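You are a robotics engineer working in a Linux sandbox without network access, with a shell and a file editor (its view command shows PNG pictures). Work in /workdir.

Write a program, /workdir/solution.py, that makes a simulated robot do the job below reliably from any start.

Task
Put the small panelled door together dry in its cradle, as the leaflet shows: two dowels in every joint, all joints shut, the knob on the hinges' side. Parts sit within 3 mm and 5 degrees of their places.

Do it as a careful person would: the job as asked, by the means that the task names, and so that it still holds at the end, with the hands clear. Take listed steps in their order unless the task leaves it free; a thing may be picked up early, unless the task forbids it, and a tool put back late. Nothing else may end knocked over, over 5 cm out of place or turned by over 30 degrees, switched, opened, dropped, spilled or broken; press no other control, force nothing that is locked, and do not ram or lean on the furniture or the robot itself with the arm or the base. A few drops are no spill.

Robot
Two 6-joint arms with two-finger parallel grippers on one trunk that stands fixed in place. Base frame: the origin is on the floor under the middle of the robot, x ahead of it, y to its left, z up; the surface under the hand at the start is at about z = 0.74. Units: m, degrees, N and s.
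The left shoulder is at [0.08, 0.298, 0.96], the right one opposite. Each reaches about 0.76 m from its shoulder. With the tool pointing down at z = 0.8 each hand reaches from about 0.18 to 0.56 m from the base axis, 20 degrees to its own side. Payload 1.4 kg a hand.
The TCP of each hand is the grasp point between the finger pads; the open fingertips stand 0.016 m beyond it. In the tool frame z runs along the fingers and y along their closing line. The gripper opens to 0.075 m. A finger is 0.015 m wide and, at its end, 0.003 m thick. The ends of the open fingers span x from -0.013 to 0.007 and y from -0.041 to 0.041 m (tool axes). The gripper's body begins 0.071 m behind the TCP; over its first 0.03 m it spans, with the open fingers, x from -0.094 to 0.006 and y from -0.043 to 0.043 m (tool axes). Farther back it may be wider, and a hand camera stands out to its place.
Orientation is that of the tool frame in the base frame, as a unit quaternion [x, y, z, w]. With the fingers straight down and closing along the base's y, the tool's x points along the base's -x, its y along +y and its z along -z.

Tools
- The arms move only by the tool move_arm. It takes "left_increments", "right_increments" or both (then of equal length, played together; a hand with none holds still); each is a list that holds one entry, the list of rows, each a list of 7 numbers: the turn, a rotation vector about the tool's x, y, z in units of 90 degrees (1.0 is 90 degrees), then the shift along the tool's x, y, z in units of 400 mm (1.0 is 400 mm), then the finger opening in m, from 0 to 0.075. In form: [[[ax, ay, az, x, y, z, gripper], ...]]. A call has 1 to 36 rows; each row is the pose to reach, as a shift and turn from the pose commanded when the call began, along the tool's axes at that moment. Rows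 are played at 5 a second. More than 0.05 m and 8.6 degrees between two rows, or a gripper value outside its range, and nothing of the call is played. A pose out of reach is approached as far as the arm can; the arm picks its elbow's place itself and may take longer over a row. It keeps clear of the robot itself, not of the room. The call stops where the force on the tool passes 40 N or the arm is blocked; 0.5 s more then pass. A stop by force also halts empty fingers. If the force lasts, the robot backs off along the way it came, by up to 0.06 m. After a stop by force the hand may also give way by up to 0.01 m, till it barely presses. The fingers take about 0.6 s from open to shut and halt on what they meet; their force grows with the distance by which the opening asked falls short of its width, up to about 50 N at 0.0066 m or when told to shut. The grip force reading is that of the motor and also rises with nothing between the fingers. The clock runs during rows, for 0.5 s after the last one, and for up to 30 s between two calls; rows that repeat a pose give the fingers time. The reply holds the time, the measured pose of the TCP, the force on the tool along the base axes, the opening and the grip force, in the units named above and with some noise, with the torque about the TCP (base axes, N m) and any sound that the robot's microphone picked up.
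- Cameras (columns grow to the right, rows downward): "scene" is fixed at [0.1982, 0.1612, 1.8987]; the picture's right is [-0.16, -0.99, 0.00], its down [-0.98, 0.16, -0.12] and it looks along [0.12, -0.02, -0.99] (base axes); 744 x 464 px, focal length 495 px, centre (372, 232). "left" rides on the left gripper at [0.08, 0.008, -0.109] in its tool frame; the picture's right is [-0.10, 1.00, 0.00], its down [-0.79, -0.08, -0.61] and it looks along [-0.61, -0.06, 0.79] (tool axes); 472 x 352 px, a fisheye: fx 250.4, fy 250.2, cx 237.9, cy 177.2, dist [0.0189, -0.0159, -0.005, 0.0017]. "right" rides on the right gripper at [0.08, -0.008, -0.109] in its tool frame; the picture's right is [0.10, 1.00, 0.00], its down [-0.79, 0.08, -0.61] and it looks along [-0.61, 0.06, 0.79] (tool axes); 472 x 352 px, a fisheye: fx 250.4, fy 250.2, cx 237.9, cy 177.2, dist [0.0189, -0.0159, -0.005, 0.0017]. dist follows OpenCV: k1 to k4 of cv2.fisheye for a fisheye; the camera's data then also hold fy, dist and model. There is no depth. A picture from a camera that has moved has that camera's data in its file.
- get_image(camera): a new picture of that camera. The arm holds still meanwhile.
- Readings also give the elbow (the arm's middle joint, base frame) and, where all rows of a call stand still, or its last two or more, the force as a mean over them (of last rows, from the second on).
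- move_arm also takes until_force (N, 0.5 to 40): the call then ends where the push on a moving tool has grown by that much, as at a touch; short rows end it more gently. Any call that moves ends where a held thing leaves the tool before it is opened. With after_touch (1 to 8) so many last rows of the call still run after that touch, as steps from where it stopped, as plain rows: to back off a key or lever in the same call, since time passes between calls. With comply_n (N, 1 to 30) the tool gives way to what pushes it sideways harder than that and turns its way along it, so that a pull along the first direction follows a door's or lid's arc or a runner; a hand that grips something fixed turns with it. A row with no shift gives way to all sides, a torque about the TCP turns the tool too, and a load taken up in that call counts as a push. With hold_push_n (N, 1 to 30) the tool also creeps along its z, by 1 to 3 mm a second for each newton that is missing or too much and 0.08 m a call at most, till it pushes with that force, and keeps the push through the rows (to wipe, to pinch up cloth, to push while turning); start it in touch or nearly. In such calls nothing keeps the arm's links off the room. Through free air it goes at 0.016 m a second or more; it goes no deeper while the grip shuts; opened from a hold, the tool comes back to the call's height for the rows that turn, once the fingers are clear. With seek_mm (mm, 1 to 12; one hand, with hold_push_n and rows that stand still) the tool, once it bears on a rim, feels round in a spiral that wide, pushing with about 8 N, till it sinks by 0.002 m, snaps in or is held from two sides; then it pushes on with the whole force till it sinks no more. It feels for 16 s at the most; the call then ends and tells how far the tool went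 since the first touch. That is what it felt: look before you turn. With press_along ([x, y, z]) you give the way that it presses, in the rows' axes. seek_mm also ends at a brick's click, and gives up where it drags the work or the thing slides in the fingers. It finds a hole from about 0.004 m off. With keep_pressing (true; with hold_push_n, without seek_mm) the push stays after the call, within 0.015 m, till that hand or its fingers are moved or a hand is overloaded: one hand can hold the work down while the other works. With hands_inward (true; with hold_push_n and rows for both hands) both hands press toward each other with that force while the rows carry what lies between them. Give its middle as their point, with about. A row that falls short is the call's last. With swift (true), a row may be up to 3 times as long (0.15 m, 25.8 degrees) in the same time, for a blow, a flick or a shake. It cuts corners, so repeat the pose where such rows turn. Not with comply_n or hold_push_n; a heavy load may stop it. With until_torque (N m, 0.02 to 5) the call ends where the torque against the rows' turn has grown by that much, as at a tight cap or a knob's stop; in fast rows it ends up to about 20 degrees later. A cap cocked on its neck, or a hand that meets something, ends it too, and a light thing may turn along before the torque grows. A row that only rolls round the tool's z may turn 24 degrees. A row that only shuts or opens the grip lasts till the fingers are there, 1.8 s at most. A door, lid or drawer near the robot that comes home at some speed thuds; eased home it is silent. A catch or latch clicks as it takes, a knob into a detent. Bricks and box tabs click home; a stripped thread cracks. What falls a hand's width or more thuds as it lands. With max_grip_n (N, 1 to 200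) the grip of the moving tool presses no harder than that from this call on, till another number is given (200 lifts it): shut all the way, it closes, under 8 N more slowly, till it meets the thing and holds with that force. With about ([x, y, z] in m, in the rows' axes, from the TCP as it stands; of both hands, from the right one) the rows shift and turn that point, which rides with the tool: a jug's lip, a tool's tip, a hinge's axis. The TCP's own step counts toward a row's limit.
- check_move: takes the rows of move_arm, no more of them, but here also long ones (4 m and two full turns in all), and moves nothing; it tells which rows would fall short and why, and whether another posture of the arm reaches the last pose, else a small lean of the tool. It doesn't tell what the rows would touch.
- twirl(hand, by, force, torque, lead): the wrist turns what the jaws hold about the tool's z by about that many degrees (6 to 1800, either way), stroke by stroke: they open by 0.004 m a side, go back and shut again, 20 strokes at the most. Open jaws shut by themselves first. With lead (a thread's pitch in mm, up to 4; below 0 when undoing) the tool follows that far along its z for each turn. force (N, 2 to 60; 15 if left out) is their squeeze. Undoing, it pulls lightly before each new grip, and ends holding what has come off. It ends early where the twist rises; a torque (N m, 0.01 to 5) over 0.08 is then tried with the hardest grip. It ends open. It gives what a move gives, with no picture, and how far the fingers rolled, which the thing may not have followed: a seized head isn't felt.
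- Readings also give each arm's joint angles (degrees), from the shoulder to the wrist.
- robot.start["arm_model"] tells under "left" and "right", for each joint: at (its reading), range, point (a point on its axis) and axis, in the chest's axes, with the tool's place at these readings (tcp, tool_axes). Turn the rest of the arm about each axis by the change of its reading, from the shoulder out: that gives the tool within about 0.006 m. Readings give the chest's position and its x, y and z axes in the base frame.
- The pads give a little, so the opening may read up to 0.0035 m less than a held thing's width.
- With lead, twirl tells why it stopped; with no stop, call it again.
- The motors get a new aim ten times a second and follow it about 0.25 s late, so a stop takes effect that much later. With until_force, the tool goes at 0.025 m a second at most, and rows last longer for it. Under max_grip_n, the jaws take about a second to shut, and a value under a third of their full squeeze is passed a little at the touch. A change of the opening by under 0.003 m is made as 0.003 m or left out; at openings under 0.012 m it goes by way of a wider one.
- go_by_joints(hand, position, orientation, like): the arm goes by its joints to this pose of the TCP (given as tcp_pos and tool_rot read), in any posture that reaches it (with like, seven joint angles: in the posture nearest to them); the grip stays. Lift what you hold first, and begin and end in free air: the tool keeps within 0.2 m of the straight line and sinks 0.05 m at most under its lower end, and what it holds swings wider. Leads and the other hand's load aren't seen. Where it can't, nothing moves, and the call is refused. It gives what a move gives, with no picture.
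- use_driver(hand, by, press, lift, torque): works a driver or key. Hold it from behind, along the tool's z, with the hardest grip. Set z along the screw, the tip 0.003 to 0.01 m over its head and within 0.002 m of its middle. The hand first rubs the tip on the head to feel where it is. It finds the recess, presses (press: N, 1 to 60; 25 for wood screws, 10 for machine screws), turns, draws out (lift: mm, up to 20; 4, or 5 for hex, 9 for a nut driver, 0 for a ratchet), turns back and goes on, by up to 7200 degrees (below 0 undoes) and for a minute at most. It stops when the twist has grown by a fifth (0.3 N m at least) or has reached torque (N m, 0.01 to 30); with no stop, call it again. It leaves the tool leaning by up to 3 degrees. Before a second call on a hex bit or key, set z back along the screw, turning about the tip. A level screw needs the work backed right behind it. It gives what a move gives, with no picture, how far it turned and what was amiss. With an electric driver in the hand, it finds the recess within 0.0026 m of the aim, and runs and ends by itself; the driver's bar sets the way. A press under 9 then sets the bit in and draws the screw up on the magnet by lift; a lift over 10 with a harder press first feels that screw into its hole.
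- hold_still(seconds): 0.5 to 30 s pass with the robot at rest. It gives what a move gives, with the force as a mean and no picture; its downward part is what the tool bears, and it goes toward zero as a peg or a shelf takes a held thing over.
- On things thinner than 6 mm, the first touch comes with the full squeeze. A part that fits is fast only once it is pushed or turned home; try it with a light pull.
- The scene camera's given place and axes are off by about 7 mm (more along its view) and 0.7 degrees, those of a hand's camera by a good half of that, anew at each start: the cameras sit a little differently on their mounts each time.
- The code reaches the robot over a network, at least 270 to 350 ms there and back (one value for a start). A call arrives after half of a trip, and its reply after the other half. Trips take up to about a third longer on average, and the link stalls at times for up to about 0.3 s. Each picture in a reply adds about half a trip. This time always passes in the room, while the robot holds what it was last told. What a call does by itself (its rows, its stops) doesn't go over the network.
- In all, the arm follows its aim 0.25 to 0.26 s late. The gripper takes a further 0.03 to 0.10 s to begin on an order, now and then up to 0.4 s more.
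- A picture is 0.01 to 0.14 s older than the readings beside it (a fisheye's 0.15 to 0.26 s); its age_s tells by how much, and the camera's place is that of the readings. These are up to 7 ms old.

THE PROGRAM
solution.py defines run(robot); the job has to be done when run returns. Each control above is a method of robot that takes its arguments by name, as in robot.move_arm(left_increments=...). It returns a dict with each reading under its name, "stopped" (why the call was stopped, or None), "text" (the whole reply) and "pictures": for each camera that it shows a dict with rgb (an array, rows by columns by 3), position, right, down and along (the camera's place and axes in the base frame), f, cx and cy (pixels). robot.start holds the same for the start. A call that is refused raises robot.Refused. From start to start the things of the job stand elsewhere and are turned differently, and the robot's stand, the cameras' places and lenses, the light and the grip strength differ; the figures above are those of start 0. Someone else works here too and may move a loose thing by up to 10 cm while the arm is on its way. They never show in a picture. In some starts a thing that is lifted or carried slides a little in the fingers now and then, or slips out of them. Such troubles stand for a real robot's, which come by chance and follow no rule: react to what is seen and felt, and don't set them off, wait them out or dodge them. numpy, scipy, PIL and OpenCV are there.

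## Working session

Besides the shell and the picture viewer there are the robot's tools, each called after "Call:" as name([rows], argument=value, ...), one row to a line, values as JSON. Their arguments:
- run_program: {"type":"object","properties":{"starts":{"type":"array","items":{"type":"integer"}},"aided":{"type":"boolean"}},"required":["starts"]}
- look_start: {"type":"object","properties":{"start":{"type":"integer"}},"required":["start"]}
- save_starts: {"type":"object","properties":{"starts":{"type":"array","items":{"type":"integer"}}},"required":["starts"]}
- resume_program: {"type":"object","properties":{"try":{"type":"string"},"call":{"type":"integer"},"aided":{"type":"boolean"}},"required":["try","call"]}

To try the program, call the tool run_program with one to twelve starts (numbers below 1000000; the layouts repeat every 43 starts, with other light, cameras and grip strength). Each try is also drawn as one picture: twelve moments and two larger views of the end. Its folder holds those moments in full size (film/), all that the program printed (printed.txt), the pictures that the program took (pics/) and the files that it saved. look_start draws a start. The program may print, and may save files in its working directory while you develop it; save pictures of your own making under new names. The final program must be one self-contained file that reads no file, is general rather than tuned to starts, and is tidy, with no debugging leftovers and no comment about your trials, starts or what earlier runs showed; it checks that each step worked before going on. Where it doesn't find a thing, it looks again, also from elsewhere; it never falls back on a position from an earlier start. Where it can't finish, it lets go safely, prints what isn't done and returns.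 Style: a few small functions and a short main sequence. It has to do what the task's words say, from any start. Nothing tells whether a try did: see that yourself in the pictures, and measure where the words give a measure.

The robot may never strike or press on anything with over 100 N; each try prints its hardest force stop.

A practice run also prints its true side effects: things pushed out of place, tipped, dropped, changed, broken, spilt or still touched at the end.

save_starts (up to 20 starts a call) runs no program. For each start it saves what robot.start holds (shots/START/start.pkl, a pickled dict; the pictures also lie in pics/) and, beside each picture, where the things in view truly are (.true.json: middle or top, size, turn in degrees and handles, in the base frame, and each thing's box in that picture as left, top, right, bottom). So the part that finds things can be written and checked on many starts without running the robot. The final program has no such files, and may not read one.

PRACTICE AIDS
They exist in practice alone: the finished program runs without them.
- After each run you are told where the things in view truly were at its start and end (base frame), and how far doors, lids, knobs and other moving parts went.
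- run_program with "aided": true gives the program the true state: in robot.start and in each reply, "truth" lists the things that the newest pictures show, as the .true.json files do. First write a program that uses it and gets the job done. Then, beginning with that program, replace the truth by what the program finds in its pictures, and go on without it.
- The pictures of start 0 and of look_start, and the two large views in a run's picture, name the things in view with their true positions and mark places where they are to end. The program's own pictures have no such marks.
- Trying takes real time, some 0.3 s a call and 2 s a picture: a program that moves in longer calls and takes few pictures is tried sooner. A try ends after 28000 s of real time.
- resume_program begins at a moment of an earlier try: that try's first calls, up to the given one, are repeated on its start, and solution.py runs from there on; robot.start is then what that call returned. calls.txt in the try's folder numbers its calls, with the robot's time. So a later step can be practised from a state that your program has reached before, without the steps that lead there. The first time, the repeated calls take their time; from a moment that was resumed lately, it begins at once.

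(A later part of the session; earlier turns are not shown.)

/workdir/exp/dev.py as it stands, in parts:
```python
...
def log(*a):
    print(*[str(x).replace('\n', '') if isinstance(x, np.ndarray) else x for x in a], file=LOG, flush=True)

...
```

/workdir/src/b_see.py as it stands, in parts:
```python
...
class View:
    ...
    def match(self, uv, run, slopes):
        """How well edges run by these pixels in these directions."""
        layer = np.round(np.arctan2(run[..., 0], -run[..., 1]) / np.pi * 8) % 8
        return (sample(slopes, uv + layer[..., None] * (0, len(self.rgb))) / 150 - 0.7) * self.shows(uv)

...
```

```bash
cd /workdir && cat src/f_plan.py exp/dev.py exp/all.py exp/p1.py
```

```text
# ---------------------------------------------------------------- planning

def in_door(kind, y, z, T=np.eye(4)):
    return Thing(kind, shifted(T, np.array([0, y, z]) * MM))


LOWER_DOWELS, UPPER_DOWELS = ([in_door('dowel', y, z) for y in HOLES] for z in (STILE_TOP, RAIL_TOP))
RAILS = [in_door('end rail', -125, 100), in_door('middle rail', 0, 100), in_door('end rail', 125, 100, HALF_TURN)]
PANELS = [in_door('panel', y, 99) for y in (-62.5, 62.5)]


@dataclass(eq=False)
class Grip:
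    """The tool's pose in a thing's frame, the thing's width, how unhandy that is, and how short of home it lets go."""
    T: np.ndarray
    width: float
    cost: float
    short: float


def make_grip(point, yaw, pitch, width, cost, pad=(0, 0, 0), short=0):
    """The grip that lays a point of the pads on a point of the thing, in mm and degrees."""
    R = pointing(yaw * DEG, pitch * DEG)
    return Grip(pose(R, (point - R @ pad) * MM), width * MM, cost, short * MM)


GRIPS = {
    'dowel': [make_grip((0, 0, 12), 0, p, 10, abs(p - 20) / 15, (0, 0, 9)) for p in (20, 8, 32, 44, -5, -20)]
    + [make_grip((0, 0, 10), 0, 53, 10, 5, (0, 0, 12.5)), make_grip((0, 0, 12), 0, -46, 10, 6, (3.5, 0, 13.5))]
    + [make_grip((0, 0, z), 0, p, 10, 8, (2, 0, 12.5)) for p in (70, 90, -70) for z in (0, 13)],
    'rail': [make_grip((0, 0, 42), yaw, p, width, abs(p - 15) / 15 + (width < 30), (-3, 0, 0))
             for yaw, width in ((0, 50), (90, 24), (180, 50), (270, 24)) for p in (15, 0, 28, 40, 52, 64, -15, -46)]
    + [make_grip((0, 0, 0), yaw, 90, width, 8, (0, 0, 8)) for yaw, width in ((0, 50), (90, 24), (180, 50), (270, 24))],
    'panel': [make_grip((0, y, 60 - depth), 90, p, 5, abs(p - 8) / 30 + depth / 30 + abs(y) / 40)
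              for p in range(-16, 25, 8) for y in (0, -12, 12) for depth in (15, 30, 45, 55)]
    + [make_grip((0, 0, 20), 90, 32, 5, 2.5)]
    + [make_grip((0, y, 42), 90, p, 5, 3 + short / 10, short=short)
       for p, short in ((-24, 14), (-32, 24), (-40, 36)) for y in (0, -12, -24)],
    'stile': [make_grip((0, side * y, 2), side * 90, p, 24, abs(p) / 30 + y / 20)
              for side in (1, -1) for p in range(-45, 46, 15) for y in (26, 38, 50)],
}
FLIPS = [np.eye(4), pose(ry(np.pi))]
SYMMETRIES = {
    'dowel': np.array([flip @ pose(rz(yaw * DEG)) for flip in FLIPS for yaw in range(0, 360, 15)]),
    'end rail': np.array(FLIPS),
    'middle rail': np.array(FLIPS + [HALF_TURN @ flip for flip in FLIPS]),
    'panel': np.array([np.eye(4), HALF_TURN]),
    'knob stile': np.array([np.eye(4)]),
}
RESTS = {
    'dowel': [resting('dowel', [0]), resting('dowel', range(0, 180, 45), ry(90 * DEG))],
    'rail': [resting('rail', range(0, 360, 45)), resting('rail', range(0, 360, 45), ry(90 * DEG))],
    'panel': [resting('panel', range(0, 180, 30))],
    'stile': [resting('knob stile', range(0, 360, 20))],
}


class Surroundings:
    """The table and things that a hand has to keep clear of."""

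    def __init__(self, things):
        self.parts = [(t.points(), t.solids()) for t in things]
        self.bounds = np.array([(points.min(0), points.max(0)) for points, _ in self.parts])

    def near(self, points, margin):
        near = (points.min(0) - margin < self.bounds[:, 1]) & (self.bounds[:, 0] < points.max(0) + margin)
        return [self.parts[k] for k in np.flatnonzero(near.all(1))]

    def gap(self, thing, table=-1.5 * MM):
        points, solids = thing.points(), thing.solids()
        gaps = [points[:, 2].min() - table, 30 * MM]
        for their_points, their_solids in self.near(points, 30 * MM):
            gaps += [distance(their_solids, points).min(), distance(solids, their_points).min()]
        return min(gaps)

    def arm_gap(self, hand, q):
        """The gap to the wrist and the forearm."""
        _, _, elbow, wrist, centre, _ = carry(hand.base, links(q)[1])
        points = np.vstack([np.linspace(centre, wrist, 3), np.linspace(wrist, elbow, 7)])
        return min([30 * MM] + [distance(solids, points).min() - 42 * MM for _, solids in self.near(points, 70 * MM)])

    def hides(self, point, eye):
        return any(hidden(eye, point[None], solids, 0)[0] for _, solids in self.near(np.array([point, eye]), 0))


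def approach_cost(hand, T, thing, opening, around, way, short):
    """How unhandy it is to bring the gripper straight down from a way above a pose at a thing to short of it."""
    pivot = thing.foot() + way * UP
    top, lean = hand.within_reach(shifted(T, (way + 4 * MM) * UP), pivot, 9 if thing.kind == 'panel' else 3)
    if top is None:
        return np.inf
    gap = around.arm_gap(hand, hand.joints_for(T))
    for height in np.linspace(short, way + 20 * MM, 4):
        gap = min(gap, around.gap(hand.gripper(shifted(T, height * UP), opening)))
        if gap < 0.5 * MM:
            return np.inf
    return lean + 8 * MM / gap + 4 * around.hides(pivot + 5 * MM * UP, (hand.tool_at(top) @ hand.camera)[:3, 3])


def best_approach(hand, thing, grip, opening, around, way, short=0.0):
    """The cost and tool pose of the handiest way to hold a thing in a grip where it is."""
    poses = thing.T @ SYMMETRIES[thing.kind] @ grip.T
    q = inverse(inv(hand.base) @ poses) - hand.model[6:12]
    costs = 6 * DEG / room(q).clip(1e-6) + (q[:, 4] ** 2 + 0.4 * q[:, 5] ** 2) + 20 * poses[:, 2, 1] ** 2
    costs += ((-45 * DEG - q[:, 2]).clip(0) / (10 * DEG)) ** 2
    costs[(room(q) < 2 * DEG) | (poses[:, 2, 2] > -0.4) | (abs(poses[:, 2, 1]) > 0.4)] = np.inf
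    best = np.inf, None
    for k in np.argsort(costs):
        if costs[k] >= best[0]:
            break
        cost = costs[k] + approach_cost(hand, poses[k], thing, opening, around, way, short)
        best = min(best, (cost, poses[k]), key=lambda pair: pair[0])
    return best


@dataclass
class Move:
    """A hand takes a thing in a grip and brings it to a pose."""
    cost: float = np.inf
    hand: Hand = None
    thing: Thing = None
    grip: Grip = None
    start: np.ndarray = None
    end: np.ndarray = None
    goal: Thing = None


WAY_IN = {'dowel': 20 * MM, 'rail': 20 * MM, 'panel': 116 * MM, 'stile': 20 * MM}
WAY_OUT = {'dowel': 20 * MM, 'rail': 20 * MM, 'panel': 30 * MM, 'stile': 20 * MM}


class Planner:
    """Plans moves among things as they now stand."""

    def __init__(self, hands, things):
        self.hands, self.things = hands, things
        self.around = lru_cache(None)(lambda moved: Surroundings([t for t in things if t is not moved]))
        self.take, self.put = lru_cache(None)(self.take), lru_cache(None)(self.put)

    def take(self, hand, thing, grip):
        return best_approach(hand, thing, grip, grip.width + 10 * MM, self.around(thing), WAY_OUT[thing.family])

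    def put(self, hand, goal, grip):
        return best_approach(hand, goal, grip, max(grip.width + 6 * MM, 13 * MM), self.around(None),
                             WAY_IN[goal.family], grip.short)

    def grips(self, thing):
        return product(sorted(GRIPS[thing.family], key=lambda grip: grip.cost), self.hands)

    def in_place(self, thing, goal=None):
        """The handiest way to take hold of a thing where it is."""
        best = Move()
        for grip, hand in self.grips(thing):
            if grip.cost + 0.5 > best.cost:
                break
            take, start = self.take(hand, thing, grip)
            if grip.cost + take < best.cost:
                best = Move(grip.cost + take, hand, thing, grip, start, start, goal)
        return best

    def direct(self, thing, goal, limit=np.inf):
        """The handiest move of a thing to a goal."""
        best = Move()
        for grip, hand in self.grips(thing):
            if grip.cost + 1 > min(best.cost, limit):
                break
            put, end = self.put(hand, goal, grip)
            if grip.cost + put < best.cost:
                take, start = self.take(hand, thing, grip)
                if grip.cost + put + take < best.cost:
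                    best = Move(grip.cost + put + take, hand, thing, grip, start, end, goal)
        return best

    def free_places(self, thing, rests):
        """The thing as it could rest on the table, beginning with the places that both arms reach best."""
        chest = self.hands[0].base @ inv(self.hands[0].foot)
        spots = carry(chest, [(x, y, 0.74) for x in np.arange(0.26, 0.52, 0.03) for y in np.arange(-0.48, 0.49, 0.04)])
        for spot, (R, z) in product(sorted(spots, key=lambda spot: length(spot - carry(chest, (0.35, 0, 0.74)))), rests):
            place = Thing(thing.kind, pose(R, (*spot[:2], z)))
            if place.points()[:, 0].min() > -0.24 and self.around(thing).gap(place, -np.inf) > 25 * MM:
                yield place

    def aside(self, move):
        """The move that brings what a hand holds to a free place instead."""
        for place in self.free_places(move.thing, sum(RESTS[move.thing.family], [])):
            cost, end = self.put(move.hand, place, move.grip)
            if cost < 15:
                return replace(move, end=end, goal=place)
        raise NoWay(f'there is no room for the {move.thing.kind}')

    def roundabout(self, thing, goals, coming=()):
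        """The move to a place on the table from which a thing gets on best, when other things have come."""
        others, best, least = [t for t in self.things if t is not thing], Move(), np.inf
        now, later = Planner(self.hands, others), Planner(self.hands, [*others, *coming])
        for rests in RESTS[thing.family]:
            for place in islice(self.free_places(thing, rests), 25 * len(rests)):
                move = now.direct(thing, place, least)
                if move.cost < least:
                    onward = min(later.direct(place, goal, least - move.cost).cost for goal in goals)
                    onward = min(onward, 40 + min(later.in_place(place).cost, 30))
                    if move.cost + onward < least:
                        best, least = move, move.cost + onward
            if best.hand:
                break
        return best


def next_move(hands, things, loose, goals):
    """The handiest move of a loose part to one of the goals, else towards them.

    Parts that the rails and panels would shut in go first, and dowels of that sort are moved away in time.
    """
    if sum(thing.family == goals[0].family for thing in loose) < len(goals):
        raise Trouble(f'a {goals[0].family} is missing')
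    coming = [part for part in RAILS + PANELS if part not in things]
    now, later = Planner(hands, things), Planner(hands, things + coming)
    urge = {t: min(later.in_place(t).cost, 40) for t in loose if t.family in ('dowel', goals[0].family)}
    if goals == RAILS:
        for dowel in (t for t in urge if t.kind == 'dowel' and urge[t] > now.in_place(t).cost + 6):
            if (move := now.roundabout(dowel, UPPER_DOWELS[::2], coming)).hand:
                return move
    pairs = [(thing, goal) for thing in urge for goal in goals if thing.kind == goal.kind]
    def rank(move):
        if goals[0].kind != 'panel' or move.hand is None:
            return move.cost - urge.get(move.thing, 0)
        then = Planner(hands, [t for t in things if t is not move.thing] + [move.goal])
        return move.cost + min([99] + [then.direct(t, goal).cost for t, goal in pairs if t != move.thing and goal != move.goal])

    move = min((now.direct(*pair) for pair in pairs), default=Move(), key=rank)
    for thing in sorted(dict(pairs), key=urge.get):
        if move.hand is None and thing.kind != 'panel':
            move = now.roundabout(thing, [goal for goal in goals if goal.kind == thing.kind])
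    if move.hand is None:
        raise NoWay(f'no {goals[0].family} is within reach')
    return move


def route(hand, goal, around, height, opening):
    """Three legs of readings that lead to a pose: straight up, across at a height or over what is higher, and down."""
    def gap(q):
        return min(around.arm_gap(hand, q), *map(around.gap, hand.body(hand.tool_at(q), opening)))

    def rise(T, margin):
        """How far a pose must rise to be clear."""
        lift = max(0, height - hand.lowest(T))
        while gap(q := hand.near(shifted(T, lift * UP))) < margin or hand.lowest(hand.tool_at(q)) < height - 3 * MM:
            lift += 10 * MM
        return lift

    def climb(T, lift):
        return [hand.near(shifted(T, z * UP)) for z in np.linspace(0, lift, 2 + int(lift / (20 * MM)))]

    ends, ways = (hand.tool, goal), []
    lifts = np.array([rise(T, 12 * MM) for T in ends])
    first, last = (hand.near(shifted(T, lift * UP)) for T, lift in zip(ends, lifts))
    shares = np.linspace(0, 1, 4 + int(abs(last - first).max() / (4 * DEG)))
    for inward in (0, 0.06, 0.12, 0.18):
        with suppress(NoWay):
            poses = [shifted(hand.tool_at(first + share * (last - first)), (-inward * np.sin(np.pi * share), 0, 0))
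                     for share in shares]
            more = np.r_[0, [rise(T, 20 * MM if abs(last - first).max() > 8 * DEG else 10 * MM) for T in poses[1:-1]], 0]
            more = ndimage.maximum_filter1d(more, 3)
            across = np.array([hand.near(shifted(T, lift * UP)) for T, lift in zip(poses, more)])
            least = min(map(gap, np.vstack([across, (across[1:] + across[:-1]) / 2])))
            log('    route', inward, lifts / MM, more / MM, 'least %.0f' % (least / MM))  # DEV
            if least > 8 * MM and min(length(forward(q)[:2, 3]) for q in across) > 0.13:
                ways.append((more.max() + inward / 2, more[[0, -1]] + lifts, across))
                if more.max() < 35 * MM:
                    break
    if not ways:
        raise NoWay(f'the {hand.side} hand has no free way')
    _, lifts, across = min(ways, key=lambda way: way[0])
    up, down = (climb(T, lift) if lift > MM else [] for T, lift in zip(ends, lifts))
    return up[1:], list(across[1:]), down[-2::-1]


# ---------------------------------------------------------------- development harness
import pickle, time, sys, traceback, json, resource
LOG = open('log.txt', 'w')
UNIT = np.array([MM] * 3 + [DEG] * 3)
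np.set_printoptions(precision=1, suppress=True, linewidth=200)
REC = None
LIMIT = 1250
def log(*a):
    print(*[str(x).replace('\n', '') if isinstance(x, np.ndarray) else x for x in a], file=LOG, flush=True)

class Recorder:
    def __init__(self, robot, first=0):
        global REC
        self.robot, self.count, self.truth, self.time = robot, first, None, 0
        self.start, self.Refused, REC = robot.start, robot.Refused, self
    def __getattr__(self, name):
        def call(**kw):
            self.count += 1
            if self.count > LIMIT: raise RuntimeError('call limit')
            reply = getattr(self.robot, name)(**kw)
            self.truth, self.time = reply.get('truth', self.truth), reply.get('time', self.time)
            if 'truth' in reply and name == 'get_image': watch(reply['truth'])
            if reply.get('stopped') or 'ound' in reply.get('text', ''): log('   !!', self.count, reply['text'][:300].replace('\n', ' '))
            return reply
        return call

SEEN = []
NAMES = {'fluted dowel': 'dowel', 'twin-grooved rail': 'middle rail', 'plywood door panel': 'panel', 'slotted block': 'stand', 'dowel holder': 'rack'}
JOB = None
def watch(truth):
    for t in truth:
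        kind, c = NAMES.get(t['name'], t['name']), np.array(t['centre'])
        if kind in SHAPES and not any(k == kind and length(c - p) < 0.003 for k, p in SEEN):
            tips = [(h.foot @ forward(h.q))[:3, 3] for h in JOB.hands if h.load] if JOB else []
            if not any(length(c - p) < 0.12 for p in tips):
                if JOB and JOB.surveys: log('  truth new', REC.count, kind, c * 1000, t['yaw'], t['tilt'])
                SEEN.append((kind, c))
def compare(job):
    log('stock', [(t.kind[:3], *(t.at / MM).round().astype(int).tolist(), *([round(np.arccos(min(1, abs(t.T[2, 2]))) / DEG)] if abs(t.T[2, 2]) < .99 else [])) for t in job.loose], len(job.loose), 'dowels', sum(t.kind == 'dowel' for t in job.loose))

SNAPS = open('snaps.pkl', 'wb')
def snap(tag, view, things):
    ok, png = cv2.imencode('.png', view.rgb)
    pickle.dump(dict(tag=tag, call=REC.count, truth=REC.truth, things=[(t.kind, t.T.copy()) for t in things],
                     view=dict(rgb=png, T=view.T, focal=view.focal, centre=view.centre, fisheye=view.fisheye, gripper=(view.gripper.T, view.gripper.opening))), SNAPS)
    SNAPS.flush()

def checkpoint(job):
    th = lambda ts: [(t.kind, t.T, 0, t.shades) for t in ts]
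    hands = [{k: v for k, v in h.__dict__.items() if k not in ('robot', 'reply', 'sightings', 'load')} | dict(sightings=list(h.sightings.items()), load=h.load and (h.load.kind, h.load.T)) for h in job.hands]
    more = {k: v for k, v in job.__dict__.items() if k not in ('hands', 'busy', 'door', 'loose', 'steps')}
    pickle.dump(dict(hands=hands, busy=job.busy and job.busy.side, door=th(job.door[2:]), loose=th(job.loose), more=more), open(f'state_{REC.count}.pkl', 'wb'))
    log('== checkpoint', REC.count, 't=%.0f' % REC.time, 'rss', resource.getrusage(0).ru_maxrss // 1024, 'cpu %.0f' % time.process_time())

def restore(robot, run, call):
    S = pickle.load(open(f'/workdir/runs/{run}/state_{call}.pkl', 'rb'))
    job = Job(Recorder(robot, call))
    for h, d in zip(job.hands, S['hands']):
        h.__dict__.update(d); h.sightings = {(*v['q'], *v['torques'], *v['lag']) if isinstance(v, dict) else v: s for v, s in d.get('sightings', [])}; h.load = d['load'] and Thing(*d['load'])
        if h.side == S['busy']: job.busy = h
    job.door += [min(sum(job.steps, []), key=lambda g: length(g.at - T[:3, 3])) for _, T, *_ in S['door']]; job.loose = [Thing(*t) for t in S['loose']]
    job.surveys = 1; job.__dict__.update(S['more'])
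    global JOB; JOB = job
    return job

def angles(T):
    z = T[:3, 2]; return 'yaw %.0f pitch %.0f' % (np.arctan2(-T[0, 1], T[1, 1]) / DEG, np.arctan2(-T[2, 0], -T[2, 2]) / DEG)
def describe(m, goals):
    return f'MOVE @{REC.count} {m.hand.side} {m.thing.kind} {m.thing.at / MM} {angles(m.start)} -> {"" if m.goal in goals else "table "}{m.goal.at / MM} {angles(m.end)} cost {m.cost:.1f}'

def guarded(f):
    def run(robot):
        try:
            f(robot)
        except Exception:
            log(traceback.format_exc()); print(traceback.format_exc().splitlines()[-1])
    return run

@guarded
def run(robot):
    global JOB
    JOB = job = Job(Recorder(robot))
    work(job, 2)
    job.park()
    log('END', [[g.kind for g in s] for s in job.missing()]); print('missing', sum(map(len, job.missing())), 'surveys', job.surveys)

def trial(job, move, dx, dy, dyaw, roll=4.5, lean=3):
    hand = move.hand
    def stage(depth):
        push = np.interp(depth, (2, 7), (-1, 1)) + dy
        return job.panel_pose(move, depth, push, roll, lean, dx, dyaw)
    entry, corners = stage(0)
    home = job.seated(move); hand.tip = carry(inv(home), corners[0])
    job.go(hand, shifted(entry @ home, 25 * MM * UP))
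    for heights in ((19, 14, 10, 7), (5, 3.5, 2)):
        home = job.sight_goal(move, carry(entry, corners[0]))
        hand.tip = carry(inv(job.seated(move)), corners[0])
        hand.steer(entry @ home, heights)
    out = []
    for depth in (0, 2, 4, 6, 8, 10, 12, 14):
        hand.steer(stage(depth)[0] @ home, [0])
        d = (carry(hand.tool @ inv(home), corners) - corners) / MM
        out.append('%d:(%.1f x%.1f,%.1f y%.1f)' % (depth, 116 - d[0, 2], d[0, 0], d[1, 0], d[0, 1]))
        if 116 - d[0, 2] < depth - 3.5: out.append('BLOCKED'); break
    log('TRIAL', dx, dy, dyaw, ' '.join(out))
    hand.glide([shifted(hand.tool, 14 * MM * UP), shifted(entry @ home, 15 * MM * UP)], 4 * MM)

@guarded
def run(robot):
    global LIMIT; LIMIT = 3000
    job = restore(robot, RUN, CALL); job.stale = False
    move = next_move(job.hands, job.things, job.loose, job.missing()[0])
    log(describe(move, PANELS)); job.pick(move); hand = move.hand
    home = job.seated(move); hand.tip = carry(inv(home), move.goal.foot())
    job.inspect(hand, shifted(home, 141 * MM * UP))
    for args in [(0, 0, 0), (-1, 0, 0), (1, 0, 0), (-2, 0, 0), (2, 0, 0), (-3, 0, 0), (0, -1.5, 0), (0, 1.5, 0), (0, -3, 0), (0, 0, 1), (0, 0, -1), (0, 0, 2), (0, 0, -2), (0, 0, 0)]:
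        trial(job, move, *args)
RUN, CALL = '036_start18', 613
```

```bash
cd /workdir && cat L; cat ed.py; grep -h TRIAL runs/038*/log.txt | cut -c1-260; python - <<'E'
import glob,re,numpy as np
loc=[];hov=[]
for f in glob.glob('/workdir/runs/036*/log.txt'):
    for l in open(f):
        m=re.match(r'\s+locate \[(.*?)\] ([\d.]+) (\d+) seat \[(.*?)\] ([\d.]+) (\d+)',l)
        if m: loc.append((np.linalg.norm(np.array(m[1].split(),float)[:3]),float(m[2]),int(m[3]),np.linalg.norm(np.array(m[4].split(),float)),float(m[5]),int(m[6])))
        m=re.match(r'\s+hover \[(.*?)\] ([\d.]+) (\d+)',l)
        if m: hov.append((np.linalg.norm(np.array(m[1].split(),float)[:3]),float(m[2]),int(m[3])))
np.set_printoptions(precision=2,suppress=True)
for a in (loc,hov):
    a=np.array(a); print(len(a)); print(np.percentile(a,[0,1,5,25,50,75,95,99,100],axis=0))
E
```

```text
#!/bin/sh
grep -v -e "^    ~" -e '^    [a-z]' -e '^      steer' -e '^  sight' -e '^  File' -e '~~' -e '^^^^' /workdir/runs/$1/log.txt | cut -c1-170
def sub(f,a,b):
    f='/workdir/src/'+f if '/' not in f else f
    s=open(f).read(); assert s.count(a)==1,(f,a,s.count(a)); open(f,'w').write(s.replace(a,b))
def between(f,a,b,new):
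    f='/workdir/src/'+f if '/' not in f else f
    s=open(f).read(); assert s.count(a)==1,(f,a,s.count(a)); i=s.index(a); j=s.index(b,i); open(f,'w').write(s[:i]+new+s[j:])
TRIAL 0 0 0 0:(-1.0 x0.3,0.1 y-0.9) 2:(-1.1 x0.9,0.6 y-1.2) 4:(4.1 x0.6,0.4 y-0.9) 6:(5.8 x0.1,-0.1 y-0.1) 8:(7.3 x0.7,0.5 y0.1) 10:(10.9 x0.5,0.3 y0.7) 12:(12.8 x0.0,-0.2 y0.8) 14:(13.4 x0.5,0.2 y1.0)
TRIAL -1 0 0 0:(-1.6 x-0.4,-1.0 y-1.2) 2:(1.0 x-0.5,-0.7 y-1.5) 4:(4.4 x-1.4,-1.5 y-1.0) 6:(6.2 x-0.6,-0.7 y-0.1) 8:(6.7 x-0.3,-0.3 y-0.1) 10:(11.7 x-0.9,-0.9 y0.2) 12:(12.8 x-0.6,-0.8 y0.9) 14:(15.4 x-0.4,-0.7 y1.0)
TRIAL 1 0 0 0:(-0.2 x0.8,0.4 y-0.9) 2:(3.1 x0.4,0.2 y-0.3) 4:(3.0 x0.5,0.2 y-0.2) 6:(3.9 x0.8,0.8 y0.3) 8:(5.2 x2.4,2.4 y0.7) 10:(5.4 x3.1,3.0 y0.6) BLOCKED
TRIAL -2 0 0 0:(-0.4 x-1.6,-1.9 y-1.1) 2:(3.3 x-1.6,-1.9 y-1.4) 4:(3.5 x-0.9,-1.1 y-0.9) 6:(6.9 x-1.5,-1.7 y0.1) 8:(8.1 x-1.1,-1.5 y0.2) 10:(7.1 x-1.5,-1.7 y0.3) 12:(8.4 x-1.1,-1.5 y0.2) BLOCKED
TRIAL 2 0 0 0:(-1.5 x2.4,2.0 y-1.0) 2:(-1.4 x4.8,4.6 y-1.0) 4:(-0.9 x3.5,3.1 y-2.1) BLOCKED
TRIAL -3 0 0 0:(-1.0 x-2.2,-2.7 y-0.4) 2:(-0.8 x-1.4,-1.5 y-0.5) 4:(-0.5 x-0.8,-1.1 y-0.7) BLOCKED
TRIAL 0 -1.5 0 0:(1.1 x0.5,0.1 y-2.3) 2:(3.3 x1.0,1.0 y-2.7) 4:(6.3 x-1.0,-1.0 y-2.2) 6:(7.0 x-0.2,-0.0 y-1.0) 8:(10.3 x-0.6,-1.0 y-1.1) 10:(9.8 x-0.3,-0.7 y-1.1) 12:(11.9 x0.1,-0.4 y-0.9) 14:(13.3 x0.1,-0.2 y-0.4)
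TRIAL 0 1.5 0 0:(-0.8 x0.6,0.5 y-0.0) 2:(-0.7 x0.7,0.7 y0.0) 4:(-0.5 x0.9,0.8 y-0.1) BLOCKED
TRIAL 0 -3 0 0:(-1.1 x-0.4,-0.4 y-4.3) 2:(-0.7 x1.5,0.9 y-2.6) 4:(2.2 x0.3,-0.2 y-2.1) 6:(7.2 x0.1,-0.2 y-1.8) 8:(9.2 x0.3,0.1 y-1.9) 10:(12.9 x-0.7,-0.8 y-1.6) 12:(12.9 x-0.6,-0.7 y-1.4) 14:(12.7 x0.3,0.1 y-1.5)
TRIAL 0 0 1 0:(-4.2 x1.1,2.6 y-0.9) BLOCKED
TRIAL 0 0 -1 0:(-1.3 x0.3,-1.3 y-1.0) 2:(-0.5 x1.4,-0.3 y-1.1) 4:(-0.5 x1.8,0.1 y-1.0) BLOCKED
TRIAL 0 0 2 0:(-2.4 x0.8,3.1 y-1.6) 2:(0.0 x0.6,3.3 y-1.3) 4:(3.3 x0.4,3.2 y-0.7) 6:(4.7 x0.9,4.0 y0.1) 8:(5.3 x1.4,4.4 y0.5) 10:(5.4 x1.9,4.9 y0.3) BLOCKED
TRIAL 0 0 -2 0:(2.0 x-0.2,-3.6 y-2.0) 2:(2.3 x0.0,-3.4 y-2.1) 4:(3.9 x-0.0,-3.5 y-1.9) 6:(5.3 x0.1,-3.5 y-0.8) 8:(5.4 x0.9,-2.5 y-0.1) 10:(6.2 x0.5,-3.0 y-0.1) BLOCKED
TRIAL 0 0 0 0:(-1.4 x0.6,0.2 y-1.1) 2:(2.3 x0.1,-0.2 y-0.7) 4:(3.8 x1.0,0.6 y-0.1) 6:(6.8 x0.9,0.9 y-0.1) 8:(5.5 x0.8,0.4 y0.1) 10:(7.7 x0.7,0.4 y0.6) 12:(9.9 x0.7,0.5 y0.9) 14:(11.8 x0.9,0.7 y0.8)
256
[[   0.      0.21   46.      0.      0.      0.  ]
 [   0.16    0.57   71.3     0.      0.      0.  ]
 [   0.3     0.63  189.5     0.      0.46   22.75]
 [   0.63    0.74  368.      0.14    0.61   53.  ]
 [   0.94    0.83  442.5     0.22    0.73   80.  ]
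 [   1.38    0.88  567.25    0.36    0.85   99.  ]
 [   2.4     0.94 1000.75    0.87    0.95  185.  ]
 [   3.78    0.97 1073.9     1.96    1.    216.8 ]
 [  11.45    1.   1079.      2.92    1.    221.  ]]
121
[[  0.     0.     0.  ]
 [  0.02   0.02   4.6 ]
 [  0.3    0.4   30.  ]
 [  0.83   0.77  48.  ]
 [  1.2    0.86  48.  ]
 [  1.69   0.92 163.  ]
 [  2.86   0.96 196.  ]
 [  3.93   1.   260.  ]
 [  4.36   1.   269.  ]]
```

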